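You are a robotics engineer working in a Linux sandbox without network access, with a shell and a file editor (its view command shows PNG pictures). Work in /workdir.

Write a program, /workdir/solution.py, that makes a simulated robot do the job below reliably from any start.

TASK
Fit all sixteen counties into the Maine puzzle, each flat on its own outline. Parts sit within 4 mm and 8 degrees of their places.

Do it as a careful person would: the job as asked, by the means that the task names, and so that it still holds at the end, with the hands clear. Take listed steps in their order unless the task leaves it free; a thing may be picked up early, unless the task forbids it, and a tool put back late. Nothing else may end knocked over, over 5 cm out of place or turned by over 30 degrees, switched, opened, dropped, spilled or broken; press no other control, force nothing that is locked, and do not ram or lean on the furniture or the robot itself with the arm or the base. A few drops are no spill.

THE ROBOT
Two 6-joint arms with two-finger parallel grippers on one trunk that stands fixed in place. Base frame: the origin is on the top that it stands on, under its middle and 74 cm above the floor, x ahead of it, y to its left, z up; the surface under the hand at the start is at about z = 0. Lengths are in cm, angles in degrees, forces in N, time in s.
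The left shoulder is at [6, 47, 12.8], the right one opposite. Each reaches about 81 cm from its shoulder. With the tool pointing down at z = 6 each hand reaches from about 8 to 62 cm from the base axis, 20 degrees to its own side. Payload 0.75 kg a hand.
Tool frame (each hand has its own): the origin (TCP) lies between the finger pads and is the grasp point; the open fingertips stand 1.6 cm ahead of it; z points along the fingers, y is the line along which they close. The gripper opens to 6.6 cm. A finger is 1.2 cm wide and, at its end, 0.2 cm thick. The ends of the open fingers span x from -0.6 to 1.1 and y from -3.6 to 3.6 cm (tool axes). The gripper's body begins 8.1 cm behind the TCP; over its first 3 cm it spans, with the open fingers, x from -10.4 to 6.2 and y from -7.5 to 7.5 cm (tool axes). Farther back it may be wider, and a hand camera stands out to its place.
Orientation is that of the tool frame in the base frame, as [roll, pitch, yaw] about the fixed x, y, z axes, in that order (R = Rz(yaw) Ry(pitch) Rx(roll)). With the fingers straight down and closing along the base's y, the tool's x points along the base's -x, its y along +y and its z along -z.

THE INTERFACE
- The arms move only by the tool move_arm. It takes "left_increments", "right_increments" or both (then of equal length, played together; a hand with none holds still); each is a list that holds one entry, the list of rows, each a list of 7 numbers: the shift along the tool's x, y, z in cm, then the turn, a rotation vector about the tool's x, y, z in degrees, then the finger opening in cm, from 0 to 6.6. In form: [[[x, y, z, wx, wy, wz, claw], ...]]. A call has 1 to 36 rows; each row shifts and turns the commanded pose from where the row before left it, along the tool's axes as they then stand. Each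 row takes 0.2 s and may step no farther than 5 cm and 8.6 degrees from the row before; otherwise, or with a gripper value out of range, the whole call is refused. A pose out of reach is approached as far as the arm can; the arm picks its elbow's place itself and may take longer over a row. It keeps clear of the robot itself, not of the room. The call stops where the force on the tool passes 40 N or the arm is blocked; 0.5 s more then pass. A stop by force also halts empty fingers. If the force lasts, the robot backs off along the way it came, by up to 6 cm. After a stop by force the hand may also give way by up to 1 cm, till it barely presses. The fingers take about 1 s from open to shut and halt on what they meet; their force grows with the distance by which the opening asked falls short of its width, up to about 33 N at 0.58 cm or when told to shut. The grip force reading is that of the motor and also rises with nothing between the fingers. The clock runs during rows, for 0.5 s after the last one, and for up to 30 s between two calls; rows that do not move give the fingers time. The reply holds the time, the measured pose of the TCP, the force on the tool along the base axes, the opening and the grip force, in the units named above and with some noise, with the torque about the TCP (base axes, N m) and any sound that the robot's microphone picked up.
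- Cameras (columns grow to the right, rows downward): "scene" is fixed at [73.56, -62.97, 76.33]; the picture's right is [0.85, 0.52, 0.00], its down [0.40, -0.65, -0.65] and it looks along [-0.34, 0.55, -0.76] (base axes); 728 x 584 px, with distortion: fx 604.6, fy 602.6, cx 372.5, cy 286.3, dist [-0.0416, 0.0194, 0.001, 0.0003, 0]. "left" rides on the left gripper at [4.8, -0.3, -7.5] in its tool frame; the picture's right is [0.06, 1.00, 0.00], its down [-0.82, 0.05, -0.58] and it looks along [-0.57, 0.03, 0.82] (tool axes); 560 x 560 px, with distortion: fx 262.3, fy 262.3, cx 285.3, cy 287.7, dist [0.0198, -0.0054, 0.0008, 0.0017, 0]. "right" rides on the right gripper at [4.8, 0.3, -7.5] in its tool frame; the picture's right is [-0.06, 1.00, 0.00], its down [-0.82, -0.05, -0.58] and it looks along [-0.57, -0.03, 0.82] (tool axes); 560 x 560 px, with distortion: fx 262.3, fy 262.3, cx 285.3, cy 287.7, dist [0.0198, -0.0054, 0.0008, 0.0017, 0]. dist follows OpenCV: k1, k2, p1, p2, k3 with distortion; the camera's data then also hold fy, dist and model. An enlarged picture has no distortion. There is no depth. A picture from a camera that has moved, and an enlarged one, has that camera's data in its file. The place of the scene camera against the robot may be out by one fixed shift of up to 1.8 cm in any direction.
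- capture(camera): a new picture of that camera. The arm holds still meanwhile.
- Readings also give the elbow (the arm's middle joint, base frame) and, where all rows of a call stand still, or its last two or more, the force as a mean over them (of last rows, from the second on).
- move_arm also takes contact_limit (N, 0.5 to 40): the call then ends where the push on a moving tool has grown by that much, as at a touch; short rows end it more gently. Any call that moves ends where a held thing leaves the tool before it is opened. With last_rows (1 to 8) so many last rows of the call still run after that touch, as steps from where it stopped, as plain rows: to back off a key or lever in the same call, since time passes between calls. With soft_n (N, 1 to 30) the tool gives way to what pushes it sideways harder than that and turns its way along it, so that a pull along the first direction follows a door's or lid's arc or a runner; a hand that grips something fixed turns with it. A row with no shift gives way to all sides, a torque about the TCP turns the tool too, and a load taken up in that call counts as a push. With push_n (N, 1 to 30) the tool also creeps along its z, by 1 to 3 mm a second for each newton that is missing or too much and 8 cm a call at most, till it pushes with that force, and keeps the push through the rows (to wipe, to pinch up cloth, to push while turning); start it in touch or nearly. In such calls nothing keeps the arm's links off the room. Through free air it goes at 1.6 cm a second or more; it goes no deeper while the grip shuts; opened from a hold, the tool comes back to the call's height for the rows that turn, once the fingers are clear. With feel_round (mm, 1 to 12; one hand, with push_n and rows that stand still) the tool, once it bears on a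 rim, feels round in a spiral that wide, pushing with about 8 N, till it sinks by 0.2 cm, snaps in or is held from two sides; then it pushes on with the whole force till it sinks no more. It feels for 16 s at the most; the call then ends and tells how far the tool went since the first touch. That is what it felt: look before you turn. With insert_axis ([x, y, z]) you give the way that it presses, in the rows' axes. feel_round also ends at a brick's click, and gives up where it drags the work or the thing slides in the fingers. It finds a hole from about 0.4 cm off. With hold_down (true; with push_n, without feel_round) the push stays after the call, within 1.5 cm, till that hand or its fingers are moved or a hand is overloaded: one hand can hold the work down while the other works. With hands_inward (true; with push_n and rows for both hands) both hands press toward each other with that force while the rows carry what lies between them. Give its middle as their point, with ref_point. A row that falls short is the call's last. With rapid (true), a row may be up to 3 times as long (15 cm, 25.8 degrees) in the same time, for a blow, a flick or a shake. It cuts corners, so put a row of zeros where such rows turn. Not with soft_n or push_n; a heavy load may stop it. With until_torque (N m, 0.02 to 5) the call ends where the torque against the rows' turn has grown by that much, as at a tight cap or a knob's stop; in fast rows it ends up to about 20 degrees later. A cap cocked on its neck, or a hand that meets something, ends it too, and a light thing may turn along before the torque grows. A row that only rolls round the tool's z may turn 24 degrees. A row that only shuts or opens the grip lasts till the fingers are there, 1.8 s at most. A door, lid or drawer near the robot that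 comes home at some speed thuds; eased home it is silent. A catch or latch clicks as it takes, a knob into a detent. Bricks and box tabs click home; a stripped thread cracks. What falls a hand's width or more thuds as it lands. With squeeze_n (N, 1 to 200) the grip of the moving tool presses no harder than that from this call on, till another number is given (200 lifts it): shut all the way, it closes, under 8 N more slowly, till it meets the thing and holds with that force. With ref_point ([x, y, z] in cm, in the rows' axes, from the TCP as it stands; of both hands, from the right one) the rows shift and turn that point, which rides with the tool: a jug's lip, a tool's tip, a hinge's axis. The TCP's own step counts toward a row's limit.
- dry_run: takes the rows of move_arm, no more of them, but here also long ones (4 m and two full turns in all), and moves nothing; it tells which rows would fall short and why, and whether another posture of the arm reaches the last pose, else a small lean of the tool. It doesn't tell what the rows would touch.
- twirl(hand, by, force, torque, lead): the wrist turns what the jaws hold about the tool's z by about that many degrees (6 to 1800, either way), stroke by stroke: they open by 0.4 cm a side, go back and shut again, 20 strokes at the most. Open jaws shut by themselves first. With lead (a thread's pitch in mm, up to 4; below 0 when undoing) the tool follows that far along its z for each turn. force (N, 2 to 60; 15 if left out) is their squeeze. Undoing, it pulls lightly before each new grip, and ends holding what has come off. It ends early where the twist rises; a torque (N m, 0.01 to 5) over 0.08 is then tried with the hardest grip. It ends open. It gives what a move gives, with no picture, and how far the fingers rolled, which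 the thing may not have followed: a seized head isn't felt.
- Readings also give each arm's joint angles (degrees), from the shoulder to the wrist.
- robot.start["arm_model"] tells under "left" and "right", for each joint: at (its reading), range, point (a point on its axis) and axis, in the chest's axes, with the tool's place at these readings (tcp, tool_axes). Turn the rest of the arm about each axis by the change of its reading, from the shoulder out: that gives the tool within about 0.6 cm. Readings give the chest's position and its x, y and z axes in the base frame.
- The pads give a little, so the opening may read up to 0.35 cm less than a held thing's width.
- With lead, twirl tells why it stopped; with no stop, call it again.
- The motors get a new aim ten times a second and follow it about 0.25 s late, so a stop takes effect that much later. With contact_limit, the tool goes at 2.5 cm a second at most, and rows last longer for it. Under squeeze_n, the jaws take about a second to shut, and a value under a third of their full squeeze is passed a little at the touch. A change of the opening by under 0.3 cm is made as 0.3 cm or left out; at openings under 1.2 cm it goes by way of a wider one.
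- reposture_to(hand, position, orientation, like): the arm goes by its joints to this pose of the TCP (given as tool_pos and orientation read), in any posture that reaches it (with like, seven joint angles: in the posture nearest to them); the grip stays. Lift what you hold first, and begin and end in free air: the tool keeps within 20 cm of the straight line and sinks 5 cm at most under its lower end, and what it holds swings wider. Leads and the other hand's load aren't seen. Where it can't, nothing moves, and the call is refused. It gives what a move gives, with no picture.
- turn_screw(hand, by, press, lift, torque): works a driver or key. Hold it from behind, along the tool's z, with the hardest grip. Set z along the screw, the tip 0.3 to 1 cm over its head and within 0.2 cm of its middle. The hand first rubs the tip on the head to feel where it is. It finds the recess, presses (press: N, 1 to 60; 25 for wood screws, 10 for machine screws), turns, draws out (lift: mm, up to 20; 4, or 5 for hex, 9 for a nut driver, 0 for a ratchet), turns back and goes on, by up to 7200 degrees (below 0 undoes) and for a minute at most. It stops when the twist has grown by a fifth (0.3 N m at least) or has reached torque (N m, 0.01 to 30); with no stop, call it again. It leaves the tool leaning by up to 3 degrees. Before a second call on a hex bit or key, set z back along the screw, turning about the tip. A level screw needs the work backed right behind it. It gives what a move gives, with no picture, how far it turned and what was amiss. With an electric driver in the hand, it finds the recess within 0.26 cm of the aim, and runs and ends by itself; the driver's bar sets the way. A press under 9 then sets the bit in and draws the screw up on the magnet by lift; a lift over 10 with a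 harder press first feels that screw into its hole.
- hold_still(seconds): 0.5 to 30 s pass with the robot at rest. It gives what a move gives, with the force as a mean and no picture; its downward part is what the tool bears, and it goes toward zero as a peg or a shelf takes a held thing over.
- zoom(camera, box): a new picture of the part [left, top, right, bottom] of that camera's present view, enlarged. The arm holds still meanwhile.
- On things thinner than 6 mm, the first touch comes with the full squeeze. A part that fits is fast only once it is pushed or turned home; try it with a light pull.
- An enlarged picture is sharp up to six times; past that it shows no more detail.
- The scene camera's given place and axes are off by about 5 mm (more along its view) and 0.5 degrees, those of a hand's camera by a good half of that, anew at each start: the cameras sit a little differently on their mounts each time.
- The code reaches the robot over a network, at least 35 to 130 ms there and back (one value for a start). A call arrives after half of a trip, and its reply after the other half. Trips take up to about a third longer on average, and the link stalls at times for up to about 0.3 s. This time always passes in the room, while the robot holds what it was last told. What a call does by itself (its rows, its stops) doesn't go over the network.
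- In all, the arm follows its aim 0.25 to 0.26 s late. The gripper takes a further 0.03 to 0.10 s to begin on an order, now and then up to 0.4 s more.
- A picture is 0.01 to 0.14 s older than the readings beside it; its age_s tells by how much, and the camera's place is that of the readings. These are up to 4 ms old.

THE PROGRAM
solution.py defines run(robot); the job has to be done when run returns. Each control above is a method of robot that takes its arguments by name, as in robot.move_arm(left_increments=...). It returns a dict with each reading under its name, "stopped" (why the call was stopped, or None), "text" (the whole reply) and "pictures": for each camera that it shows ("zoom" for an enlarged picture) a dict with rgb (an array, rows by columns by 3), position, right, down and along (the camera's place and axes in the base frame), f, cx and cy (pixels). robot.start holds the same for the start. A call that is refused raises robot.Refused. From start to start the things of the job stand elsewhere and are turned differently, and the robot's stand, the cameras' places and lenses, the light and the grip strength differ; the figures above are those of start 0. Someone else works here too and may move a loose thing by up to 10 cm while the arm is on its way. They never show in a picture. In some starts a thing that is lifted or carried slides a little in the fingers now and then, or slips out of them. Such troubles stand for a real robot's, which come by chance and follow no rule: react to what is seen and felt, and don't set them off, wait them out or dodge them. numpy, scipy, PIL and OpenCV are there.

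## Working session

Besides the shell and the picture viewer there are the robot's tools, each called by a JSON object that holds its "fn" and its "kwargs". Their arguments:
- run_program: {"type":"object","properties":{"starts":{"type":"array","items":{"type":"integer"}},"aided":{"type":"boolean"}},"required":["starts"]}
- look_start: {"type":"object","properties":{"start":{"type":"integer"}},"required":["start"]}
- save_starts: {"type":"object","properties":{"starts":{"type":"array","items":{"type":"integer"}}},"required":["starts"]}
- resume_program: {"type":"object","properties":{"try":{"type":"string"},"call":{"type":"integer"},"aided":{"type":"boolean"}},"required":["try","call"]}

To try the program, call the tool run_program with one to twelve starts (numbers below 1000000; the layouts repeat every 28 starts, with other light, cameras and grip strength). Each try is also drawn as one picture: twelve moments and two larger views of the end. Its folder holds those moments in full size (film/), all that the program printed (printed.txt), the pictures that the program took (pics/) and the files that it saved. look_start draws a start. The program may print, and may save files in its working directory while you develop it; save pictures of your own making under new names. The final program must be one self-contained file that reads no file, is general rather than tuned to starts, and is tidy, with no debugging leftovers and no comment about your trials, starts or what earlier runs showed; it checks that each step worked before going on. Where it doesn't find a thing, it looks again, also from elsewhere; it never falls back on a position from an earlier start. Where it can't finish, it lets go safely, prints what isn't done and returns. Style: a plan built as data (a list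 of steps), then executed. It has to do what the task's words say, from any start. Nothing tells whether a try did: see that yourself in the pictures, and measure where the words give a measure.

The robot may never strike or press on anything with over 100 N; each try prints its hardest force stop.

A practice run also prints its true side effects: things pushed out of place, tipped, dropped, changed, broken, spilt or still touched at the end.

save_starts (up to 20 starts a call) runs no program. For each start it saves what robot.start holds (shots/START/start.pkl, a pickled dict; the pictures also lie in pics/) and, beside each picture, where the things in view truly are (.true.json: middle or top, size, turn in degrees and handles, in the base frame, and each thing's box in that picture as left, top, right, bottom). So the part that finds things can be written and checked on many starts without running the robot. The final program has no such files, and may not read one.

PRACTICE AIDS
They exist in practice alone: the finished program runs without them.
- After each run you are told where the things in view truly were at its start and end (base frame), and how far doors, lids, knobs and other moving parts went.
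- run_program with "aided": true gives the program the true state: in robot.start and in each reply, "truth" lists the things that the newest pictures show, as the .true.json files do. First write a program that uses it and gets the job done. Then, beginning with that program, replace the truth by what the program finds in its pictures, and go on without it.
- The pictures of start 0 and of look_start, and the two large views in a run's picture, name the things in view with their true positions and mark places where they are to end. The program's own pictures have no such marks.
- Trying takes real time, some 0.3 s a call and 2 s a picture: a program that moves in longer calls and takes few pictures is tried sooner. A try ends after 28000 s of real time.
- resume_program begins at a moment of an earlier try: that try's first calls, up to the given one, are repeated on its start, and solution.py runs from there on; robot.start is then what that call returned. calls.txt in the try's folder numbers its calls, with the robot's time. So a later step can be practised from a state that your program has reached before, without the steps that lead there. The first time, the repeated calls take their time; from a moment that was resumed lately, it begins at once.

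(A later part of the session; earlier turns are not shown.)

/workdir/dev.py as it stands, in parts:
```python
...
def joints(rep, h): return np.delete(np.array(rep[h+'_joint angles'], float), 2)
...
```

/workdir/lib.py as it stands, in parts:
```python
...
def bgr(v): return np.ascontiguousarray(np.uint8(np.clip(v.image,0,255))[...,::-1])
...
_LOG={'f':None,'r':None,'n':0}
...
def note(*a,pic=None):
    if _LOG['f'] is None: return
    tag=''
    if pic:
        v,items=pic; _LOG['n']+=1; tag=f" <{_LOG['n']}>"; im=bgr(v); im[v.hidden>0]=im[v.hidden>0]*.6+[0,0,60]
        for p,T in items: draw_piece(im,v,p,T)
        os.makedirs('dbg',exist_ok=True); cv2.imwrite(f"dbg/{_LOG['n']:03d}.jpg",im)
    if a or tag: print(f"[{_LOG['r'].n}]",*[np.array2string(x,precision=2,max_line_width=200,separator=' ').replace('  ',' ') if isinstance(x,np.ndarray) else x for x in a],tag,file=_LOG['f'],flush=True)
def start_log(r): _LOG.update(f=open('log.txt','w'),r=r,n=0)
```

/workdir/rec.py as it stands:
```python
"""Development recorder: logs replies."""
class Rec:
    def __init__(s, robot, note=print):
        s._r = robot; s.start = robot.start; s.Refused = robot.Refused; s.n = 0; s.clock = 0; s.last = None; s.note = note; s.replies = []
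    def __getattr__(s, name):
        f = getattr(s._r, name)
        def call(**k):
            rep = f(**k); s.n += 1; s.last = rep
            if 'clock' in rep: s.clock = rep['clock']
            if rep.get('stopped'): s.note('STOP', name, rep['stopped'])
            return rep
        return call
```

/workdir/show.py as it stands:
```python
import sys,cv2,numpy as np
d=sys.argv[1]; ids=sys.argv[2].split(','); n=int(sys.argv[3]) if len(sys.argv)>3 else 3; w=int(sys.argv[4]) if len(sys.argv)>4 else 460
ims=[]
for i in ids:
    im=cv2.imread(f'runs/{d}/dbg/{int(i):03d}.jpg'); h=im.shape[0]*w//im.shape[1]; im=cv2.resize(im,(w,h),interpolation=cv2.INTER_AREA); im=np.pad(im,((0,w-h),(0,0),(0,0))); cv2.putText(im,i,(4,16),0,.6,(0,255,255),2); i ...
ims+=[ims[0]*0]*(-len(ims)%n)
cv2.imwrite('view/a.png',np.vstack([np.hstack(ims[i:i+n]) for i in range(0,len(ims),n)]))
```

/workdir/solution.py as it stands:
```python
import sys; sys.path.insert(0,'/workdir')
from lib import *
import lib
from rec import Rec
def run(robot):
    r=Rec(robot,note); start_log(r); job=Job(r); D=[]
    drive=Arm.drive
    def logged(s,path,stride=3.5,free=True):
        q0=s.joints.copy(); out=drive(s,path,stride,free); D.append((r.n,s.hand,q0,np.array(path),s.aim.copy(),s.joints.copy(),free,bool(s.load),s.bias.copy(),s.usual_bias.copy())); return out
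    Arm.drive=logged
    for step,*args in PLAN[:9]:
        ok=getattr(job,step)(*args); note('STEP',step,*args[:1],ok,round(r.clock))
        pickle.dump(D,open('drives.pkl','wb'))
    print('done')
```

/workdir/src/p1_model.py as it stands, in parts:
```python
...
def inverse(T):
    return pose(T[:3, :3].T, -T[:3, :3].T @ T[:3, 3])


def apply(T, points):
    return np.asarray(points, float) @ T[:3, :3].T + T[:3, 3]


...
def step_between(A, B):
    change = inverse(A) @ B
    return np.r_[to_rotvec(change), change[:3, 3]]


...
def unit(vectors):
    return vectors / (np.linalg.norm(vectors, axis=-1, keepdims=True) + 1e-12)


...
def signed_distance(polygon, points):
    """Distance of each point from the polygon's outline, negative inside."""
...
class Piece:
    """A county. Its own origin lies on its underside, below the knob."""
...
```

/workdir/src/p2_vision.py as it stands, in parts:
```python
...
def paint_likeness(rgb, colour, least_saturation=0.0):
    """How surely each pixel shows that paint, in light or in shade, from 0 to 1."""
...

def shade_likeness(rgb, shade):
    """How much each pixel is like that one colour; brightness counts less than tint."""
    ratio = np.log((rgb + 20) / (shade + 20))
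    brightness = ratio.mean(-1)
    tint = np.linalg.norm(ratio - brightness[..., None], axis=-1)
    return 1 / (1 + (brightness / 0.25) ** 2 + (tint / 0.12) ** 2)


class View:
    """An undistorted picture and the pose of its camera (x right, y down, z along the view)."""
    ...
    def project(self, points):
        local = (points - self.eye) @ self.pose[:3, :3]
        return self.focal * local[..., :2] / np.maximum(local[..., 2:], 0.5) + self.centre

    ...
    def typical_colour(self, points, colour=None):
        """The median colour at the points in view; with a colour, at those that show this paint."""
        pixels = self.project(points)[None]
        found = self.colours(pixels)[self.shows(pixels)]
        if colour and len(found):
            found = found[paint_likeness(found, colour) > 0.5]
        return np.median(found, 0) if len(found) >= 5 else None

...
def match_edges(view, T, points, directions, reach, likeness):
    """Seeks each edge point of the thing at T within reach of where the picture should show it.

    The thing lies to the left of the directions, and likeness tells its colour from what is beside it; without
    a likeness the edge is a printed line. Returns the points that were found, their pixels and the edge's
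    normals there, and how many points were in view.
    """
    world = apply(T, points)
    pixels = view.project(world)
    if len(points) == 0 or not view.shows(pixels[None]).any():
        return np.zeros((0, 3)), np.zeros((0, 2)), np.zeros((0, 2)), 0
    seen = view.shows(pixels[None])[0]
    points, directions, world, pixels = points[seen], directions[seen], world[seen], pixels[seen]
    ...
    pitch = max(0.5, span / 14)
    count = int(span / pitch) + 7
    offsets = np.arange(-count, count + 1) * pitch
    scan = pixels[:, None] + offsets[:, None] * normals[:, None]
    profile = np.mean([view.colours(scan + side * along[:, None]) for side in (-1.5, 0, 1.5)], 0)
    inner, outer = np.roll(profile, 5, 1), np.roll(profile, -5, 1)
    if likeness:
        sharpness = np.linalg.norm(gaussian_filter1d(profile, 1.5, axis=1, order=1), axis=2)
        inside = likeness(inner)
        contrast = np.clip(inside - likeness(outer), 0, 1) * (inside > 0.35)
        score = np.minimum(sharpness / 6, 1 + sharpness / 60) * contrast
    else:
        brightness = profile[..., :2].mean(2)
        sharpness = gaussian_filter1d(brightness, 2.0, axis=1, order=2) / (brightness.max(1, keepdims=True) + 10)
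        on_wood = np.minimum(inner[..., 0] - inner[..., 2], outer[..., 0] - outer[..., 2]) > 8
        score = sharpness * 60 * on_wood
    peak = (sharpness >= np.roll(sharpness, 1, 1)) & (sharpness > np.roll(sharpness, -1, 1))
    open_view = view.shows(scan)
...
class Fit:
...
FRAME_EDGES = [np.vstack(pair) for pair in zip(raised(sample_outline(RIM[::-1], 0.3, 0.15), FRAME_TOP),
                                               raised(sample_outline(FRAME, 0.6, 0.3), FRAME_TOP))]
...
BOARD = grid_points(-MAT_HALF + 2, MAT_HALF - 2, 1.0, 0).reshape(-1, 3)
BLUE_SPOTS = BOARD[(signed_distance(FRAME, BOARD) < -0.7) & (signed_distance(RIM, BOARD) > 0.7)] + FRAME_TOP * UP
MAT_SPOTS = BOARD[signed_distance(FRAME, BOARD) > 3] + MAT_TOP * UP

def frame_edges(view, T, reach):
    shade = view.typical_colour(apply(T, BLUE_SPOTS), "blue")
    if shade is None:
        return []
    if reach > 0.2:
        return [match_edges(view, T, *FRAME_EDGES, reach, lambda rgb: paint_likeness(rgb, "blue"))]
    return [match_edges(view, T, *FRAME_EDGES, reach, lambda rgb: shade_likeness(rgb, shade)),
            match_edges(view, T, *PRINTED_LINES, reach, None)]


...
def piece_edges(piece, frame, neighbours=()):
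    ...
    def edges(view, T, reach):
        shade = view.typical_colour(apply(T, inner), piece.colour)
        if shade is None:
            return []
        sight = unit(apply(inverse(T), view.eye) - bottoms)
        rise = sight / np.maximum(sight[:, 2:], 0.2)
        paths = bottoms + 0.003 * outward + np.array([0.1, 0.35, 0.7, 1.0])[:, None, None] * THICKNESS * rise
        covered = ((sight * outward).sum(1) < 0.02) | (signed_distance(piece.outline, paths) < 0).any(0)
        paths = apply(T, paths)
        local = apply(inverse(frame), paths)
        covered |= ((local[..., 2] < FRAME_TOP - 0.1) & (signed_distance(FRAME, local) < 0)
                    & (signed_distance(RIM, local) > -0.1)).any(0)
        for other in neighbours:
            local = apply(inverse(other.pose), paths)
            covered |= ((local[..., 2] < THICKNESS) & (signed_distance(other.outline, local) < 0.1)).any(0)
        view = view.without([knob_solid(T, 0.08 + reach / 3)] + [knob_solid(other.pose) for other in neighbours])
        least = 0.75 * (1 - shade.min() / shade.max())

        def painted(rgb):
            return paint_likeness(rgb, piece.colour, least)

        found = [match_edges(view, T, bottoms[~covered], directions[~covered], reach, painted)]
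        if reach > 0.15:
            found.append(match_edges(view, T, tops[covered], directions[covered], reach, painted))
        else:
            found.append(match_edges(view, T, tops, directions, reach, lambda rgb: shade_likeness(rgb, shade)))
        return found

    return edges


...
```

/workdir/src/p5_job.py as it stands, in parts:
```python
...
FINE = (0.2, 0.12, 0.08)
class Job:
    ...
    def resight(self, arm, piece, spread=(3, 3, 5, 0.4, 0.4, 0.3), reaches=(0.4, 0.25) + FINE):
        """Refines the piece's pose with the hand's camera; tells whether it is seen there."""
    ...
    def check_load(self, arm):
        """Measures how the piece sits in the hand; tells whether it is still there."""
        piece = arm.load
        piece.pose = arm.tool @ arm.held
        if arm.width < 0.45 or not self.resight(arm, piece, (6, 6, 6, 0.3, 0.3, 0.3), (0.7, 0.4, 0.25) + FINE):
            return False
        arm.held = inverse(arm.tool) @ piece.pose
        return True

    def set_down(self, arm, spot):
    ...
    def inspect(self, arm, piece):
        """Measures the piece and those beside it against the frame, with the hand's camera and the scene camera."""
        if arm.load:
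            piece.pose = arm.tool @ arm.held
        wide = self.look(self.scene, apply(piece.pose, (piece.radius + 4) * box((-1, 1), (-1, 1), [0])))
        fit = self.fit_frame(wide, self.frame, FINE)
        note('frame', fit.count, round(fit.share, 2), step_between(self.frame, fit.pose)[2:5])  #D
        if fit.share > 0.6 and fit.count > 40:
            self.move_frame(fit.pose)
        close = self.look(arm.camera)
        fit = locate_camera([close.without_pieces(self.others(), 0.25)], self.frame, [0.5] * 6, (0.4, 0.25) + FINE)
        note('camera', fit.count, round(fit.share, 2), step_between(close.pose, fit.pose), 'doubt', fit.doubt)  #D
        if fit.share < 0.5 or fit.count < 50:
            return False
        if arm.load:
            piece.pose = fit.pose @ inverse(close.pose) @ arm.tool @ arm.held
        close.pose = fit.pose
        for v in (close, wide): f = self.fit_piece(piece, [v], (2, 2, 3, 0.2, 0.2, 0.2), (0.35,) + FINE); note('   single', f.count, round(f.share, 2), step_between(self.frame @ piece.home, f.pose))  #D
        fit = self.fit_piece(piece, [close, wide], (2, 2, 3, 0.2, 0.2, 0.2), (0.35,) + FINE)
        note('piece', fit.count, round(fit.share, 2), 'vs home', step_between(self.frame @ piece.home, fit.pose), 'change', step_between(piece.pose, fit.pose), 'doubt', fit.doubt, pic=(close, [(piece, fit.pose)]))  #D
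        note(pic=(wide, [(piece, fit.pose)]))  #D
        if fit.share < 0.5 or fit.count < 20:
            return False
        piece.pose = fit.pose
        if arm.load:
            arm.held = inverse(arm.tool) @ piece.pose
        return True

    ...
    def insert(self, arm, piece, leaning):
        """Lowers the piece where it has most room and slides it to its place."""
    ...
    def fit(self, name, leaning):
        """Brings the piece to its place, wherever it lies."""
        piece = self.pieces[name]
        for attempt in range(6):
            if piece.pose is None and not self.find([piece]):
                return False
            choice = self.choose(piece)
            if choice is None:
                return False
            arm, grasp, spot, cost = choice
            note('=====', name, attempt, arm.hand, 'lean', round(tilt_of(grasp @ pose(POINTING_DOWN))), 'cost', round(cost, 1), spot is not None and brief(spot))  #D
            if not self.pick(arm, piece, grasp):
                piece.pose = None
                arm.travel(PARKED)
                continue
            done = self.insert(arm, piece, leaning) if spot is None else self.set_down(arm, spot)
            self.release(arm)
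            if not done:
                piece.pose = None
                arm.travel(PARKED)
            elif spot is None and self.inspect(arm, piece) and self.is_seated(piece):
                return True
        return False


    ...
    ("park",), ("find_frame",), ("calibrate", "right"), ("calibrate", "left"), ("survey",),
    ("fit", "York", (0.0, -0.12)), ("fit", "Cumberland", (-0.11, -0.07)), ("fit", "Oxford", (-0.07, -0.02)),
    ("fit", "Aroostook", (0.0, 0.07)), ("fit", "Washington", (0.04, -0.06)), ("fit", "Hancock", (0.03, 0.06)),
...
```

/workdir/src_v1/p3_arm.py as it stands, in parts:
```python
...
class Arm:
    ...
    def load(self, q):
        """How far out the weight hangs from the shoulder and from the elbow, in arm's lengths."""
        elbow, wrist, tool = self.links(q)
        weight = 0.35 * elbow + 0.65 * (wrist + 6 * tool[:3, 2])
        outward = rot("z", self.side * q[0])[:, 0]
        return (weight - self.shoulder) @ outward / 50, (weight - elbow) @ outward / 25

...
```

```bash
cd /workdir && python3 - <<'EOF'
s=open('src/p2_vision.py').read()
s=s.replace('''    The thing lies to the left of the directions, and likeness tells its colour from what is beside it; without
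    a likeness the edge is a printed line.''','''    The thing lies to the left of the directions, and likeness tells its colour from what is beside it, given the
    colour a little way inside; without a likeness the edge is a printed line.''')
s=s.replace('''        inside = likeness(inner)
        contrast = np.clip(inside - likeness(outer), 0, 1) * (inside > 0.35)''','''        deep = np.median(profile[:, :5], 1)[:, None]
        inside = likeness(inner, deep)
        contrast = np.clip(inside - likeness(outer, deep), 0, 1) * (inside > 0.35)''')
s=s.replace('''def shade_likeness(rgb, shade):
    """How much each pixel is like that one colour; brightness counts less than tint."""
    ratio = np.log((rgb + 20) / (shade + 20))
    brightness = ratio.mean(-1)
    tint = np.linalg.norm(ratio - brightness[..., None], axis=-1)
    return 1 / (1 + (brightness / 0.25) ** 2 + (tint / 0.12) ** 2)
''','''def painted(colour, least_saturation=0.0):
    """A likeness that takes in every face with that paint."""
    return lambda rgb, deep: paint_likeness(rgb, colour, least_saturation)


def same_face(colour):
    """A likeness that keeps to one face with that paint; brightness counts less than tint."""
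    def likeness(rgb, deep):
        ratio = np.log((rgb + 20) / (deep + 20))
        brightness = ratio.mean(-1)
        tint = np.linalg.norm(ratio - brightness[..., None], axis=-1)
        return (paint_likeness(deep, colour) > 0.3) / (1 + (brightness / 0.25) ** 2 + (tint / 0.12) ** 2)

    return likeness
''')
s=s.replace('''    shade = view.typical_colour(apply(T, BLUE_SPOTS), "blue")
    if shade is None:
        return []
    if reach > 0.2:
        return [match_edges(view, T, *FRAME_EDGES, reach, lambda rgb: paint_likeness(rgb, "blue"))]
    return [match_edges(view, T, *FRAME_EDGES, reach, lambda rgb: shade_likeness(rgb, shade)),
''','''    if reach > 0.2:
        return [match_edges(view, T, *FRAME_EDGES, reach, painted("blue"))]
    return [match_edges(view, T, *FRAME_EDGES, reach, same_face("blue")),
''').replace("BLUE_SPOTS = BOARD[(signed_distance(FRAME, BOARD) < -0.7) & (signed_distance(RIM, BOARD) > 0.7)] + FRAME_TOP * UP\n","")
a=s.index('        least = 0.75 *'); b=s.index('    return edges\n')
s=s[:a]+'''        paint = painted(piece.colour, 0.75 * (1 - shade.min() / shade.max()))
        side = np.linalg.norm(view.project(apply(T, tops)) - view.project(apply(T, bottoms)), axis=1)
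        covered |= side * np.abs((unit(sight * [1, 1, 0]) * outward).sum(1)) < 2.5
        found = [match_edges(view, T, bottoms[~covered], directions[~covered], reach, paint)]
        if reach > 0.15:
            return found + [match_edges(view, T, tops[covered], directions[covered], reach, paint)]
        return found + [match_edges(view, T, tops, directions, reach, same_face(piece.colour))]

'''+s[b:]
open('src/p2_vision.py','w').write(s)
s=open('lib.py').read()
s=s.replace('''        os.makedirs('dbg',exist_ok=True);''','''        os.makedirs('dbg',exist_ok=True); job=_LOG.get('job'); w=copy.copy(v); w.image=cv2.imencode('.png',np.uint8(np.clip(v.image*.8,0,255)))[1]; w.hidden=cv2.imencode('.png',v.hidden)[1]
        pickle.dump((w.__dict__,[(p.name,T) for p,T in items],job.frame,{n:p.pose for n,p in job.pieces.items()},a[:1]),open(f"dbg/{_LOG['n']:03d}.pkl",'wb'));''')
s=s.replace("def start_log(r): _LOG.update(f=open('log.txt','w'),r=r,n=0)","""def start_log(r,job): _LOG.update(f=open('log.txt','w'),r=r,n=0,job=job)
def load_dbg(run,k):
    d,items,frame,poses,a=pickle.load(open(f'/workdir/runs/{run}/dbg/{k:03d}.pkl','rb')); v=View.__new__(View); v.__dict__.update(d)
    v.image=np.float32(cv2.imdecode(v.image,-1))/.8; v.hidden=cv2.imdecode(v.hidden,-1)
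    job=Job.__new__(Job); job.frame=frame; job.pieces={n:Piece(n) for n in COUNTIES}
    for n,T in poses.items(): job.pieces[n].pose=T
    return v,[(job.pieces[n],T) for n,T in items],job,a
def draw_matches(v,edges,T,reach=.08,k=2):
    im=cv2.resize(bgr(v),None,fx=k,fy=k,interpolation=cv2.INTER_CUBIC); im[cv2.resize(v.hidden,None,fx=k,fy=k,interpolation=0)>0]//=2
    for (pts,px,nr,n),col in zip(edges(v,T,reach),((255,0,0),(0,0,255))):
        for a,b in zip(v.project(apply(T,pts)),px):
            cv2.circle(im,tuple(np.int32((k*(b+.5)-.5)*16)),24,col,-1,cv2.LINE_AA,4); cv2.circle(im,tuple(np.int32((k*(a+.5)-.5)*16)),10,(255,255,255),-1,cv2.LINE_AA,4)
    return im""")
open('lib.py','w').write(s)
s=open('solution.py').read()
s=s.replace("start_log(r); job=Job(r);","job=Job(r); start_log(r,job);").replace("PLAN[:9]","PLAN")
open('solution.py','w').write(s)
EOF
grep -v "calib\|identify.*scene" runs/018_start4/log.txt | cut -c1-170 | head -70
```

```text
[2] STEP park True 4 
[8] STEP find_frame True 4 
[90] identify Waldo right (53, 0.61, array([ 36.69,  -8.84,   0.66, 164.03,   2.94]))  <19>
[91] identify Waldo right (53, 0.62, array([ 36.69,  -8.84,   0.65, 163.54,   3.2 ]))  <20>
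[92] identify Waldo right (55, 0.6, array([36.32, -8.44,  0.49, 67.12,  7.13]))  <21>
[108] identify Waldo left (115, 1.0, array([ 35.15,  30.55,  -0.12, -50.87,   0.68]))  <22>
[108] STEP survey True 163 
[108] ===== York 0 left lean 20 cost 11.1 [ -4. 28.  0. -30.  0.] 
[110] identify York left (79, 0.77, array([ 31.23, -14.78,   0.74, -73.64,   2.08]))  <23>
[113] resight York 91 0.88 [-1.21 -1.31 -0.45 -0.  -0.01 -0.09] doubt [1.71 2.62 0.26 0.03 0.02 0.05]  <24>
[115] at grasp [ 0.15 -0.66 0.05 0.15 0.03 0.07] 
[116] width 0.94 
[119] resight York 22 0.46 [-0.37 -0.04 -0.3  0.  0.01 0.04] doubt [5.41 5.86 0.88 0.06 0.06 0.16]  <25>
[135] identify York right (20, 0.24, array([ -4.58,  28.05,  -0.04, 167.71,   4.42]))  <29>
[136] identify York right (22, 0.27, array([ -4.58,  28.03,  -0.05, 168.49,   2.57]))  <30>
[137] identify York right (8, 0.05, array([ -3.1 ,  27.12,   0.01, -88.15,   2.32]))  <31>
[141] identify York left (31, 0.25, array([-5.21, 27.76, -0.  , 22.09,  1.9 ]))  <32>
[142] identify York left (29, 0.24, array([-5.26, 27.81, -0.  , 21.97,  1.72]))  <33>
[143] identify York left (34, 0.28, array([-5.27, 27.83, -0.07, 21.94,  2.67]))  <34>
[153] identify York right None  <35>
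[154] identify York right None  <36>
[158] identify York left (35, 0.26, array([  -5.11,   27.73,   -0.04, -177.76,    1.08]))  <37>
[159] identify York left (36, 0.27, array([  -5.1 ,   27.73,   -0.06, -177.57,    1.77]))  <38>
[160] identify York left (37, 0.27, array([  -5.09,   27.72,   -0.06, -177.62,    2.43]))  <39>
[160] STEP fit York False 240 
[160] ===== Cumberland 0 right lean 42 cost 5.2 False 
[163] identify Cumberland right (97, 1.0, array([-17.83,  -3.56,   0.83,   1.93,   0.63]))  <40>
[165] resight Cumberland 96 1.0 [ 0.2  0.5 -0.04 -0.01 0.02 -0.01] doubt [1.43 1.6 0.28 0.02 0.01 0.04]  <41>
[167] at grasp [-0.12 -0.67 0.32 0.11 -0.07 0.04] 
[168] width 0.94 
[168] way in [-0.2  0.18] [-0.1 -0.07] 0.36 
[171] resight Cumberland 27 0.82 [-0.05 -0.13 -0.27 -0.  -0.01 -0.01] doubt [5.23 5.01 1.98 0.04 0.05 0.14]  <42>
[175] frame 272 0.93 [-0.06 0.02 -0.02] 
[176] camera 156 0.97 [-0.23 -0.31 -0.05 0.01 -0.07 -0. ] doubt [0.09 0.1 0.05 0.03 0.02 0.01] 
[176]    single 27 0.84 [-0.03 -0.6  0.37 -0.19 0.19 1.13] 
[176]    single 83 0.82 [-1.62 -1.55 -0.13 -0.17 0.12 1.15] 
[176] piece 110 0.83 vs home [-1.54 -1.47 -0.11 -0.16 0.18 1.08] change [-1.62 -0.84 -0.46 0.03 0.  -0.05] doubt [0.66 0.58 0.44 0.01 0.01 0.02]  <43>
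[176]  <44>
[176] hover [ 1.54 1.47 0.11 -0.04 -0.01 -0.08] 
[177] lowered [-0.17 0.06 0.1  0.04 0.05 -0.03] 
[178] frame 222 0.88 [ 0.02 -0.01 -0. ] 
[179] camera 138 0.98 [-0.27 -0.3 -0.11 0.06 -0.23 -0.01] doubt [0.13 0.11 0.06 0.03 0.03 0.01] 
[179]    single 26 0.81 [ 0.5 -0.18 0.23 -0.21 -0.04 0.05] 
[179]    single 63 0.72 [ 0.42 0.44 0.15 -0.23 -0.01 0.03] 
[179] piece 89 0.75 vs home [ 0.19 -0.51 -0.01 -0.21 -0.04 0.05] change [-0.35 -0.32 -0.03 -0.05 -0.01 -0. ] doubt [0.91 0.7 0.58 0.02 0.01 0.03]  <45>
[179]  <46>
[179] slide [-0.19 0.51 0.01 0.11 -0.04 -0.05] 
[180] slide [ 0.02 0.59 -0.24 0.03 0.02 -0.15] 
[183] frame 265 0.99 [-0.01 0.  0.01] 
[184] camera 168 0.97 [-0.13 -0.28 -0.12 0.13 -0.46 -0.02] doubt [0.09 0.11 0.05 0.03 0.03 0.02] 
[184]    single 49 1.0 [ 0.1 -0.21 0.08 -0.13 -0.07 0.02] 
[184]    single 107 0.97 [-0.82 -0.5  0.14 -0.13 -0.15 0.08] 
[184] piece 156 0.98 vs home [-0.7 -0.41 0.2 -0.12 -0.08 0. ] change [-0.67 0.18 -0.03 0.01 0.01 -0.15] doubt [0.34 0.43 0.28 0.01 0.01 0.01]  <47>
[184]  <48>
[184] STEP fit Cumberland True 268 
[184] ===== Oxford 0 left lean 42 cost 3.1 False 
[187] identify Oxford left (64, 0.8, array([29.15,  7.16,  0.62,  3.41,  2.5 ]))  <49>
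[189] resight Oxford 96 0.88 [ 1.26 3.32 -0.3 -0.03 -0.01 -0.04] doubt [1.04 1.22 0.24 0.01 0.02 0.05]  <50>
[190] at grasp [-0.12 0.17 0.  0.16 -0.07 0.12] 
[191] width 0.94 
[191] way in [-0.05 0.02] [-0.05 -0.03] 0.06 
[194] resight Oxford 63 0.9 [ 0.24 0.41 -0.29 0.01 -0.08 -0.07] doubt [2.38 2.49 0.78 0.03 0.04 0.1 ]  <51>
[196] frame 292 0.96 [-0.02 0.01 -0.02] 
[197] camera 76 1.0 [-0.01 -0.  -0.06 -0.06 -0.02 0.02] doubt [0.16 0.17 0.07 0.05 0.05 0.02] 
[197]    single 62 0.9 [-0.21 0.15 0.37 -0.01 -0.12 0.97] 
[197]    single 141 0.59 [0.19 0.25 0.25 0.05 0.06 1.05] 
[197] piece 199 0.65 vs home [-0.27 -0.02 0.15 0.04 -0.03 1.11] change [-0.09 -0.11 -0.18 0.05 0.09 0.15] doubt [0.44 0.66 0.12 0.01 0.01 0.03]  <52>
[197]  <53>
[207] hover [ 0.07 -0.13 0.07 -0.01 -0.03 -0.11] 
[208] lowered [ 0.39 -0.24 0.15 0.06 0.16 -0.51] 
```

```bash
cd /workdir && python3 show.py 018_start4 25,26,32,43,47,53; grep -v "calib\|identify.*scene" runs/018_start4/log.txt | cut -c1-170 | sed -n 71,110p | grep -v "single\|<[0-9]*>$"
```

```text
[209] pressed [-0.37 -0.09 -0.09 -0.05 0.15 -0.03] 
[210] frame 257 0.95 [-0.02 -0.01 -0. ] 
[211] camera 71 0.99 [-0.09 0.02 -0.03 -0.03 -0.03 0. ] doubt [0.21 0.18 0.07 0.04 0.05 0.02] 
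[211] slide [-1.19 -1.89 -0.57 0.  0.11 -0.12] 
[212] slide [-1.26 -1.66 0.34 0.04 -0.06 -0.13] 
[213] slide [-1.2 -1.39 0.08 -0.07 0.03 -0.13] 
[214] slide [-0.41 -0.48 -0.03 0.03 0.01 -0.16] 
[217] frame 326 0.99 [ 0. -0. -0.] 
[218] camera 106 0.99 [ 0.01 0.02 -0.09 -0.03 -0.01 -0. ] doubt [0.15 0.16 0.07 0.05 0.05 0.02] 
[218] STEP fit Oxford True 310 
[218] ===== Aroostook 0 right lean 28 cost 2.2 False 
[225] at grasp [-0.13 -0.32 -0.44 -0.13 -0.14 0.03] 
[226] width 0.94 
[226] way in [-0.1 -1.2] [0.  0.05] 0.22 
[235] frame 446 1.0 [ 0.01 0.  -0.01] 
[236] camera 132 0.95 [ 0.07 0.12 0.05 -0.02 0.02 -0.02] doubt [0.08 0.07 0.05 0.03 0.02 0.01] 
[241] hover [-0.21 -0.33 -0.27 0.08 -0.03 0. ] 
[242] lowered [ 0.13 0.52 -0.17 -0.18 0.07 -0.04] 
[243] frame 433 1.0 [ 0. -0. -0.] 
[244] camera 94 0.99 [ 0.05 0.08 0.1  0.01 -0.02 0.01] doubt [0.14 0.11 0.06 0.03 0.03 0.01] 
[244] slide [-0.2 -0.09 -0.19 -0.09 1.36 -0.01] 
```

View /workdir/view/a.png

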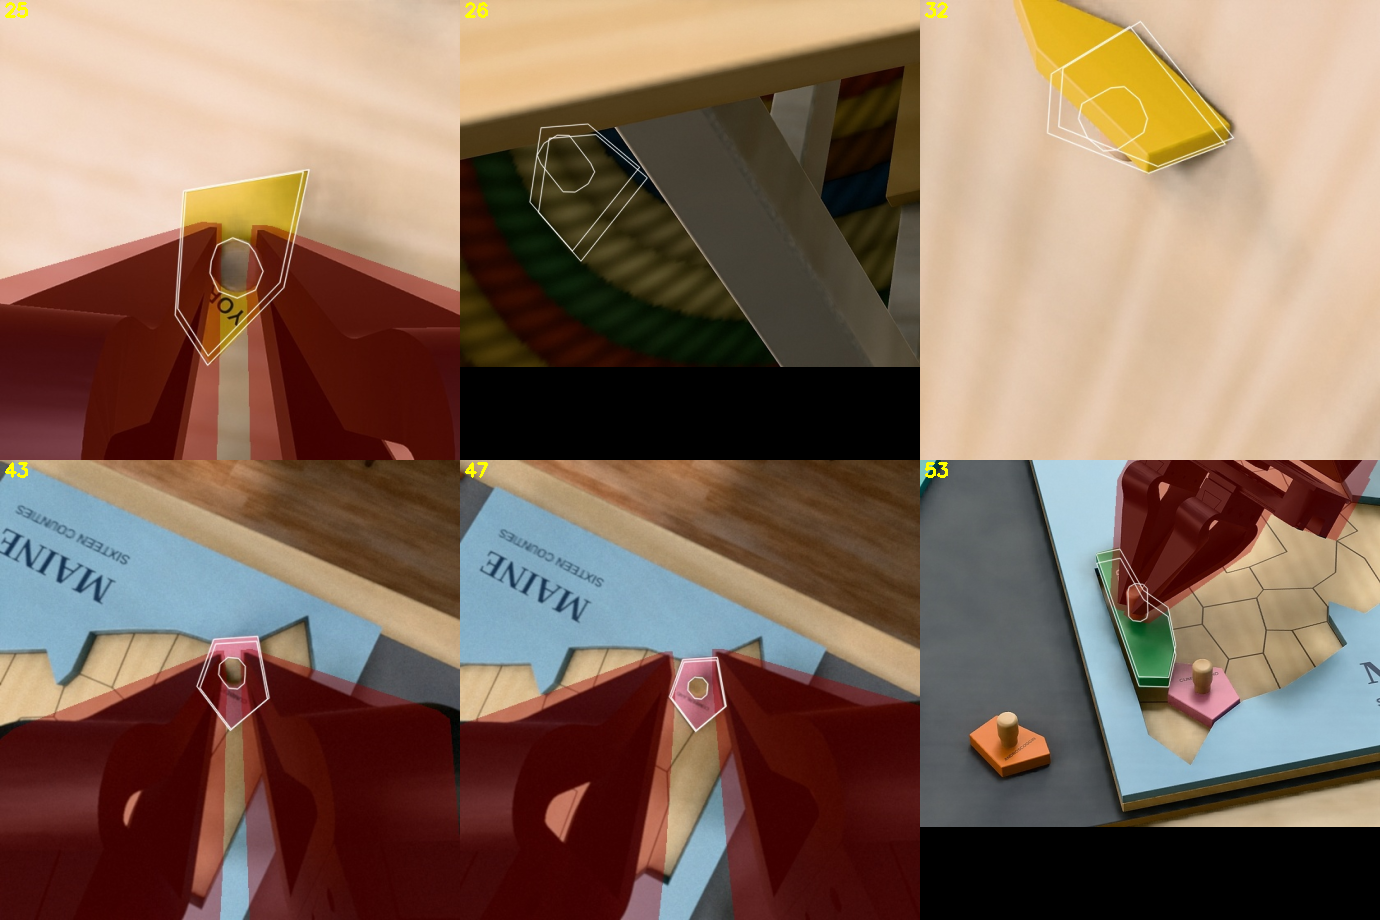

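```bash
cd /workdir && python3 - <<'EOF'
s=open('src/p5_job.py').read()
s=s.replace('''("fit", "Cumberland", (-0.11, -0.07)), ("fit", "Oxford", (-0.07, -0.02)),''','''("fit", "Oxford", (-0.07, -0.02)), ("fit", "Cumberland", (-0.11, -0.07)),''')
s=s.replace('''        if arm.width < 0.45 or not self.resight(arm, piece, (6, 6, 6, 0.3, 0.3, 0.3), (0.7, 0.4, 0.25) + FINE):
            return False
        arm.held = inverse(arm.tool) @ piece.pose
        return True
''','''        if arm.width < 0.45:
            return False
        if self.resight(arm, piece, (3, 3, 5, 0.2, 0.2, 0.2), (0.5, 0.3) + FINE):
            arm.held = inverse(arm.tool) @ piece.pose
        return True
''')
s=s.replace('''            done = self.insert(arm, piece, leaning) if spot is None else self.set_down(arm, spot)
''','''            origin = piece.pose
            done = self.insert(arm, piece, leaning) if spot is None else self.set_down(arm, spot)
            if not done and arm.width > 0.45:
                note('BACK')  #D
                self.set_down(arm, origin)
''')
s=s.replace('''        note('camera', fit.count, round(fit.share, 2), step_between(close.pose, fit.pose), 'doubt', fit.doubt)  #D''','''        note('camera', fit.count, round(fit.share, 2), step_between(close.pose, fit.pose), 'doubt', fit.doubt)  #D
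        _LOG.setdefault('cam', []).append((_LOG['r'].n, arm.hand, arm.joints.copy(), arm.aim.copy(), close.pose, fit.pose, fit.information, fit.share, bool(arm.load)))  #D''')
open('src/p5_job.py','w').write(s)
s=open('solution.py').read()
s=s.replace("pickle.dump(D,open('drives.pkl','wb'))","pickle.dump((D,lib._LOG.get('cam'),{h:(a.sightings,a.errors,a.base,a.mount) for h,a in job.arms.items()}),open('drives.pkl','wb'))")
open('solution.py','w').write(s)
EOF
```

```text
(no output)
```

{"fn": "run_program", "kwargs": {"starts": [12,4,1,7]}}

```text
start 12: the program ran to its end; ended at 1675 s after 1285 calls; force stops 0; side effects: none; picture: runs/019_start12/film.png
truly, at the start (base frame, cm): puzzle frame middle [34.5, 2.0, 1.3], turned 90.0 degrees; aroostook piece middle [42.8, -27.0, 1.9], turned 76.0 degrees; somerset piece middle [38.4, 39.3, 1.9], turned 62.0 degrees; piscataquis piece middle [29.2, -21.6, 1.9], turned 21.0 degrees; penobscot piece middle [35.7, 23.5, 1.9], turned 157.0 degrees; washington piece middle [14.3, -20.8, 1.6], turned -141.0 degrees; oxford piece middle [17.4, 27.1, 1.9], turned -111.0 degrees; franklin piece middle [30.1, -35.8, 1.9], turned 15.0 degrees; hancock piece middle [23.4, 39.2, 1.9], turned 147.0 degrees; kennebec piece middle [50.1, -38.8, 1.9], turned -95.0 degrees; waldo piece middle [25.9, 19.8, 1.9], turned -14.0 degrees; cumberland piece middle [39.5, -15.3, 1.9], turned -106.0 degrees; york piece middle [49.7, 30.3, 1.9], turned -145.0 degrees; androscoggin piece middle [36.0, -38.0, 1.9], turned -167.0 degrees; lincoln piece middle [46.5, 24.1, 1.9], turned 83.0 degrees; sagadahoc piece middle [23.7, -38.2, 1.9], turned -171.0 degrees
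truly, at the end (base frame, cm): puzzle frame middle [34.5, 2.0, 1.3], turned 90.0 degrees; aroostook piece middle [25.9, 2.5, 2.6], turned 90.0 degrees; somerset piece middle [32.0, -2.6, 2.6], turned 90.0 degrees; piscataquis piece middle [29.0, -21.7, 1.9], turned 21.0 degrees; penobscot piece middle [32.6, 4.3, 2.6], turned 91.0 degrees; washington piece middle [35.9, 9.5, 2.6], turned 90.0 degrees; oxford piece middle [39.4, -7.0, 2.6], turned 90.0 degrees; franklin piece middle [30.0, -35.7, 1.9], turned 12.0 degrees; hancock piece middle [38.1, 5.8, 2.6], turned 90.0 degrees; kennebec piece middle [50.2, -39.0, 1.9], turned -93.0 degrees; waldo piece middle [39.5, 2.0, 2.6], turned 90.0 degrees; cumberland piece middle [44.3, -4.4, 2.6], turned 88.0 degrees; york piece middle [47.2, -6.5, 2.6], turned 90.0 degrees; androscoggin piece middle [36.1, -38.0, 1.9], turned -167.0 degrees; lincoln piece middle [45.2, 24.2, 1.9], turned 87.0 degrees; sagadahoc piece middle [24.1, -38.1, 1.9], turned -170.0 degrees
done

start 4: the program ran to its end; ended at 1643 s after 1260 calls; force stops 0; side effects: none; picture: runs/019_start4/film.png
truly, at the start (base frame, cm): puzzle frame middle [49.5, 7.0, 1.3], turned 90.0 degrees; aroostook piece middle [57.8, -22.0, 1.9], turned 76.0 degrees; somerset piece middle [53.4, 44.3, 1.9], turned 62.0 degrees; piscataquis piece middle [38.4, -15.4, 1.9], turned -127.0 degrees; penobscot piece middle [51.1, 27.9, 1.9], turned 114.0 degrees; washington piece middle [40.4, -26.6, 1.9], turned 125.0 degrees; oxford piece middle [42.0, 36.4, 1.9], turned 93.0 degrees; franklin piece middle [52.1, -33.0, 1.9], turned 64.0 degrees; hancock piece middle [36.3, 44.3, 1.9], turned -162.0 degrees; kennebec piece middle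 [62.2, -33.9, 1.9], turned -164.0 degrees; waldo piece middle [18.9, 42.1, 1.3], turned 39.0 degrees; cumberland piece middle [53.1, -10.8, 1.9], turned 92.0 degrees; york piece middle [64.6, 38.1, 1.9], turned 16.0 degrees; androscoggin piece middle [60.7, -10.4, 1.9], turned 122.0 degrees; lincoln piece middle [65.2, 26.4, 1.9], turned -165.0 degrees; sagadahoc piece middle [43.0, -34.5, 1.9], turned 99.0 degrees
truly, at the end (base frame, cm): puzzle frame middle [49.3, 6.9, 1.3], turned 90.0 degrees; aroostook piece middle [40.7, 7.4, 2.6], turned 90.0 degrees; somerset piece middle [46.6, 2.2, 2.6], turned 89.0 degrees; piscataquis piece middle [45.5, 5.6, 2.6], turned 89.0 degrees; penobscot piece middle [47.4, 9.0, 2.6], turned 90.0 degrees; washington piece middle [50.7, 14.4, 2.6], turned 90.0 degrees; oxford piece middle [54.4, -2.2, 2.6], turned 90.0 degrees; franklin piece middle [52.2, -32.8, 1.9], turned 64.0 degrees; hancock piece middle [52.9, 10.6, 2.6], turned 91.0 degrees; kennebec piece middle [23.8, -0.8, 2.0], turned -2.0 degrees; waldo piece middle [18.9, 42.1, 1.3], turned 39.0 degrees; cumberland piece middle [59.8, 0.1, 2.6], turned 90.0 degrees; york piece middle [62.0, -1.7, 2.6], turned 90.0 degrees; androscoggin piece middle [56.5, 0.8, 2.6], turned 90.0 degrees; lincoln piece middle [57.9, 5.6, 2.6], turned 90.0 degrees; knox piece middle [25.5, 33.7, 1.3], turned 154.0 degrees
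done

start 1: the program crashed; ended at 1496 s after 1137 calls; force stops 0; side effects: cp sagadahoc is still touched; picture: runs/019_start1/film.png
truly, at the start (base frame, cm): puzzle frame middle [39.5, 7.0, 1.3], turned 90.0 degrees; aroostook piece middle [47.8, -22.0, 1.9], turned 76.0 degrees; somerset piece middle [45.0, 48.1, 1.9], turned -68.0 degrees; piscataquis piece middle [23.4, -17.4, 1.9], turned 89.0 degrees; penobscot piece middle [39.6, 27.0, 1.9], turned -81.0 degrees; washington piece middle [23.7, -29.6, 1.9], turned 26.0 degrees; oxford piece middle [24.9, 27.9, 1.9], turned 7.0 degrees; franklin piece middle [45.5, -35.2, 1.9], turned -11.0 degrees; hancock piece middle [29.0, 42.5, 1.9], turned 89.0 degrees; kennebec piece middle [52.2, -34.2, 1.9], turned 47.0 degrees; waldo piece middle [21.5, 39.2, 1.7], turned 89.0 degrees; cumberland piece middle [43.1, -10.8, 1.9], turned 92.0 degrees; york piece middle [41.6, 37.5, 1.9], turned 52.0 degrees; androscoggin piece middle [35.4, -10.0, 1.9], turned 23.0 degrees; lincoln piece middle [51.7, 27.2, 1.9], turned -67.0 degrees; sagadahoc piece middle [33.0, -34.5, 1.9], turned 99.0 degrees
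truly, at the end (base frame, cm): puzzle frame middle [39.5, 7.2, 1.3], turned 90.0 degrees; aroostook piece middle [30.9, 7.6, 2.6], turned 90.0 degrees; somerset piece middle [45.6, 47.8, 1.9], turned -70.0 degrees; piscataquis piece middle [35.6, 5.8, 2.6], turned 90.0 degrees; penobscot piece middle [37.7, 9.3, 2.6], turned 90.0 degrees; washington piece middle [40.9, 14.6, 2.6], turned 90.0 degrees; oxford piece middle [44.4, -1.9, 2.6], turned 90.0 degrees; franklin piece middle [45.5, -35.2, 1.9], turned -11.0 degrees; hancock piece middle [43.0, 10.9, 2.6], turned 90.0 degrees; kennebec piece middle [52.2, -34.2, 1.9], turned 47.0 degrees; waldo piece middle [44.4, 7.2, 2.6], turned 90.0 degrees; cumberland piece middle [50.0, 0.4, 2.6], turned 89.0 degrees; york piece middle [42.0, 36.9, 1.9], turned 45.0 degrees; androscoggin piece middle [35.4, -10.0, 1.9], turned 23.0 degrees; lincoln piece middle [48.5, 5.3, 2.6], turned 89.0 degrees; sagadahoc piece middle [49.5, 3.4, 3.4], turned 90.0 degrees
Traceback (most recent call last):
  File "solution.py", line 12, in run
    ok=getattr(job,step)(*args); note('STEP',step,*args[:1],ok,round(r.clock))
  File "/workdir/src/p5_job.py", line 370, in fit
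    self.set_down(arm, origin)
    ~~~~~~~~~~~~~^^^^^^^^^^^^^
  File "/workdir/src/p5_job.py", line 267, in set_down
    arm.travel(arm.joints_for(spot @ inverse(arm.held), 3.0))
    ~~~~~~~~~~^^^^^^^^^^^^^^^^^^^^^^^^^^^^^^^^^^^^^^^^^^^^^^^
  File "/workdir/src/p3_arm.py", line 286, in travel
    start, end = (self.raised(joints, clear - self.lowest(joints)) for joints in (self.joints, q))
    ^^^^^^^^^^
  File "/workdir/src/p3_arm.py", line 286, in <genexpr>
    start, end = (self.raised(joints, clear - self.lowest(joints)) for joints in (self.joints, q))
                                              ~~~~~~~~~~~^^^^^^^^
  File "/workdir/src/p3_arm.py", line 272, in lowest
    return apply(self.tool_at(q), np.vstack(points))[:, 2].min()
                 ~~~~~~~~~~~~^^^
  File "/workdir/src/p3_arm.py", line 151, in tool_at
    return self.foot @ self.links(q + self.errors[:6])[2]
                                  ~~^~~~~~~~~~~~~~~~~
TypeError: unsupported operand type(s) for +: 'NoneType' and 'float'

start 7: the program ran to its end; ended at 1562 s after 1017 calls; force stops 0; side effects: none; picture: runs/019_start7/film.png
truly, at the start (base frame, cm): puzzle frame middle [44.5, 2.0, 1.3], turned 90.0 degrees; aroostook piece middle [52.8, -27.0, 1.9], turned 76.0 degrees; somerset piece middle [48.4, 39.3, 1.9], turned 62.0 degrees; piscataquis piece middle [28.2, -20.6, 1.9], turned -117.0 degrees; penobscot piece middle [44.0, 22.6, 1.9], turned 100.0 degrees; washington piece middle [30.1, -31.9, 1.9], turned -92.0 degrees; oxford piece middle [37.0, 31.4, 1.9], turned 93.0 degrees; franklin piece middle [47.1, -38.0, 1.9], turned 64.0 degrees; hancock piece middle [26.3, 33.8, 1.7], turned -107.0 degrees; kennebec piece middle [57.6, -34.9, 1.9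], turned 55.0 degrees; waldo piece middle [17.8, 30.6, 1.3], turned -168.0 degrees; cumberland piece middle [40.8, -21.3, 1.9], turned 163.0 degrees; york piece middle [58.4, 24.3, 1.9], turned 94.0 degrees; androscoggin piece middle [55.7, -15.4, 1.9], turned 122.0 degrees; lincoln piece middle [59.3, 18.4, 1.9], turned -32.0 degrees; sagadahoc piece middle [39.9, -29.7, 1.9], turned 11.0 degrees
truly, at the end (base frame, cm): puzzle frame middle [44.5, 2.0, 1.3], turned 90.0 degrees; aroostook piece middle [52.8, -27.0, 1.9], turned 76.0 degrees; somerset piece middle [41.9, -2.8, 2.6], turned 90.0 degrees; piscataquis piece middle [28.2, -20.6, 1.9], turned -117.0 degrees; penobscot piece middle [43.5, 22.8, 1.9], turned 96.0 degrees; washington piece middle [30.1, -31.9, 1.9], turned -92.0 degrees; oxford piece middle [49.4, -6.9, 2.6], turned 88.0 degrees; franklin piece middle [47.1, -38.0, 1.9], turned 64.0 degrees; hancock piece middle [48.0, 5.9, 2.6], turned 90.0 degrees; kennebec piece middle [57.6, -34.9, 1.9], turned 55.0 degrees; waldo piece middle [49.4, 2.1, 2.6], turned 89.0 degrees; cumberland piece middle [40.8, -21.3, 1.9], turned 163.0 degrees; york piece middle [16.7, 2.5, 1.3], turned 89.0 degrees; androscoggin piece middle [55.7, -15.4, 1.9], turned 122.0 degrees; lincoln piece middle [14.8, -1.0, 1.3], turned 60.0 degrees; sagadahoc piece middle [39.9, -29.7, 1.9], turned 11.0 degrees
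done
```

```bash
cd /workdir && cat > digest.py <<'EOF'
import sys,re
for d in sys.argv[1:]:
    L=open(f'runs/{d}/log.txt').read().splitlines(); out=[]; n=0
    for l in L:
        if '=====' in l: n+=1
        if 'STOP' in l: out.append('  '+l[:160])
        m=re.match(r'\[(\d+)\] STEP (\w+) (\w+)? ?(\w+) (\d+)',l)
        if m:
            out.append(f"{m[3] if m[2]=='fit' else m[2]}:{'ok' if 'True' in l else 'FAIL'}{n if n>1 else ''}@{m[1]}"); n=0
    print(d,' '.join(out))
EOF
python3 digest.py 019_start12 019_start4 019_start1 019_start7; grep -n -A14 "===== Piscataquis 0" runs/019_start12/log.txt | cut -c1-170; grep -A8 "===== Aroostook 0" runs/019_start7/log.txt | cut -c1-170;  grep -A10 "===== York 0" runs/019_start1/log.txt | cut -c1-170
```

```text
019_start12 park:ok@2 find_frame:ok@8 calibrate:ok@35 calibrate:ok@62 survey:ok@81 York:ok@104 Oxford:ok@135 Cumberland:ok4@235 Aroostook:ok@265 Washington:ok@304 Hancock:ok@328 Penobscot:ok@351 Piscataquis:FAIL6@533 Somerset:ok@559 Waldo:ok@581 Knox:ok@603 Lincoln:FAIL6@749 Sagadahoc:FAIL6@880 Androscoggin:FAIL6@1019 Kennebec:FAIL6@1154 Franklin:FAIL6@1285
019_start4 park:ok@2 find_frame:ok@8 calibrate:ok@35 calibrate:ok@62 survey:ok@90 York:ok2@131 Oxford:ok@158 Cumberland:ok@182 Aroostook:ok@210 Washington:ok3@284 Hancock:ok@308 Penobscot:ok@333 Piscataquis:ok@368 Somerset:ok3@455 Waldo:FAIL6@558 Knox:FAIL6@683 Lincoln:ok5@964 Sagadahoc:FAIL6@1003 Androscoggin:ok@1033 Kennebec:FAIL2@1089 Franklin:FAIL6@1260
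019_start1 park:ok@2 find_frame:ok@8 calibrate:ok@35 calibrate:ok@62 survey:ok@107 York:FAIL6@293 Oxford:ok@321 Cumberland:ok@348 Aroostook:ok@374 Washington:ok4@592 Hancock:ok@614 Penobscot:ok@645 Piscataquis:ok5@804 Somerset:FAIL6@951 Waldo:ok@981 Knox:ok@1006 Lincoln:ok2@1059
019_start7 park:ok@2 find_frame:ok@8 calibrate:ok@35 calibrate:ok@62 survey:ok@116   [207] STOP move_arm stopped in row 3 (right hand): the arm was blocked (arm near the robot's body); the commanded pose is now the measured one  York:FAIL6@239 Oxford:ok@270   [281] STOP move_arm stopped in row 4 (right hand): the arm was blocked (arm near the robot's body); the commanded pose is now the measured one  Cumberland:FAIL3@347 Aroostook:FAIL6@386 Washington:FAIL6@414 Hancock:ok@443 Penobscot:FAIL6@591 Piscataquis:FAIL6@625 Somerset:ok4@741 Waldo:ok@766 Knox:ok@798 Lincoln:FAIL6@853 Sagadahoc:FAIL6@890 Androscoggin:FAIL6@928 Kennebec:FAIL6@983 Franklin:FAIL6@1017
375:[351] ===== Piscataquis 0 right lean 10 cost 0.6 False 
376-[354] identify Piscataquis right (161, 1.0, array([-23.44,   5.57,   0.67, -68.94,   0.97]))  <113>
377-[356] resight Piscataquis 149 1.0 [ 0.12 0.46 -0.03 0.01 -0.03 0. ] doubt [0.31 1.35 0.09 0.01 0.01 0.03]  <114>
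378-[357] at grasp [-0.13 0.08 0.  -0.06 -0.13 0.06] 
379-[358] width 0.91 
380-[358] way in [-0.23 -0.05] [-0.1  0.02] 0.08 
381-[361] resight Piscataquis 111 0.97 [ 0.58 -0.24 -0.39 0.05 0.02 -0.03] doubt [0.48 1.22 0.14 0.01 0.01 0.04]  <115>
382-[363] frame 218 0.99 [ 0.  0.01 -0.02] 
383-[364] camera 56 0.97 [ 0.07 0.04 -0.08 -0.  -0.  0. ] doubt [0.21 0.23 0.21 0.05 0.08 0.04] 
384-[364]    single 111 0.98 [-0.22 -0.28 0.14 -0.1 -0.14 1.3 ] 
385-[364]    single 173 0.75 [-0.41 -1.51 0.08 -0.09 -0.11 1.3 ] 
386-[364] piece 286 0.83 vs home [-0.4 -1.25 0.07 -0.09 -0.13 1.32] change [-0.22 -1.34 -0.04 0.01 0.01 0.02] doubt [0.12 0.25 0.08 0.  0.01 0.01]  <116>
387-[364]  <117>
388-[366] hover [ 0.08 0.74 -0.04 0.03 -0.01 0.06] 
389-[367] lowered [ 0.35 0.28 -0.07 -0.06 0.1 -0.06] 
[347] ===== Aroostook 0 right lean 10 cost 0.9 False 
[351] identify Aroostook right None  <86>
[355] identify Aroostook scene (361, 0.69, array([-27.34,  -8.05,   0.91, -14.55,   1.61]))  <87>
[355] ===== Aroostook 1 right lean 10 cost 0.9 False 
[358] identify Aroostook right None  <88>
[362] identify Aroostook scene (363, 0.69, array([-27.36,  -7.85,   0.74, -14.52,   1.41]))  <89>
[362] ===== Aroostook 2 right lean 10 cost 0.9 False 
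[365] identify Aroostook right None  <90>
[369] identify Aroostook scene (358, 0.68, array([-27.34,  -8.11,   0.96, -14.55,   1.66]))  <91>
[107] ===== York 0 left lean 28 cost 2.2 False 
[109] identify York left (82, 1.0, array([ 30.46,  -1.75,   0.73, -38.19,   0.63]))  <22>
[111] resight York 54 0.78 [ 0.04 0.14 -0.08 -0.01 -0.02 -0.03] doubt [2.7 2.89 0.37 0.03 0.02 0.06]  <23>
[113] at grasp [-0.16 -0.44 0.36 -0.06 -0.02 0.01] 
[114] width 0.94 
[114] way in [0.3 0.8] [ 0. -0.1] 0.35 
[118] resight York 24 0.67 [ 0.08 -0.14 0.98 -0.02 0.06 -0.14] doubt [2.92 2.94 1.23 0.04 0.04 0.11]  <24>
[124] frame 157 0.98 [-0.02 0.02 -0.02] 
[125] camera 67 1.0 [-0.01 -0.1 -0.05 0.04 -0.02 0.01] doubt [0.22 0.31 0.11 0.08 0.06 0.02] 
[125]    single 26 0.76 [ 0.24 0.73 -0.38 0.27 0.68 1.29] 
[125]    single 84 0.85 [-2.57 1.17 -0.23 0.29 0.7  1.17] 
```

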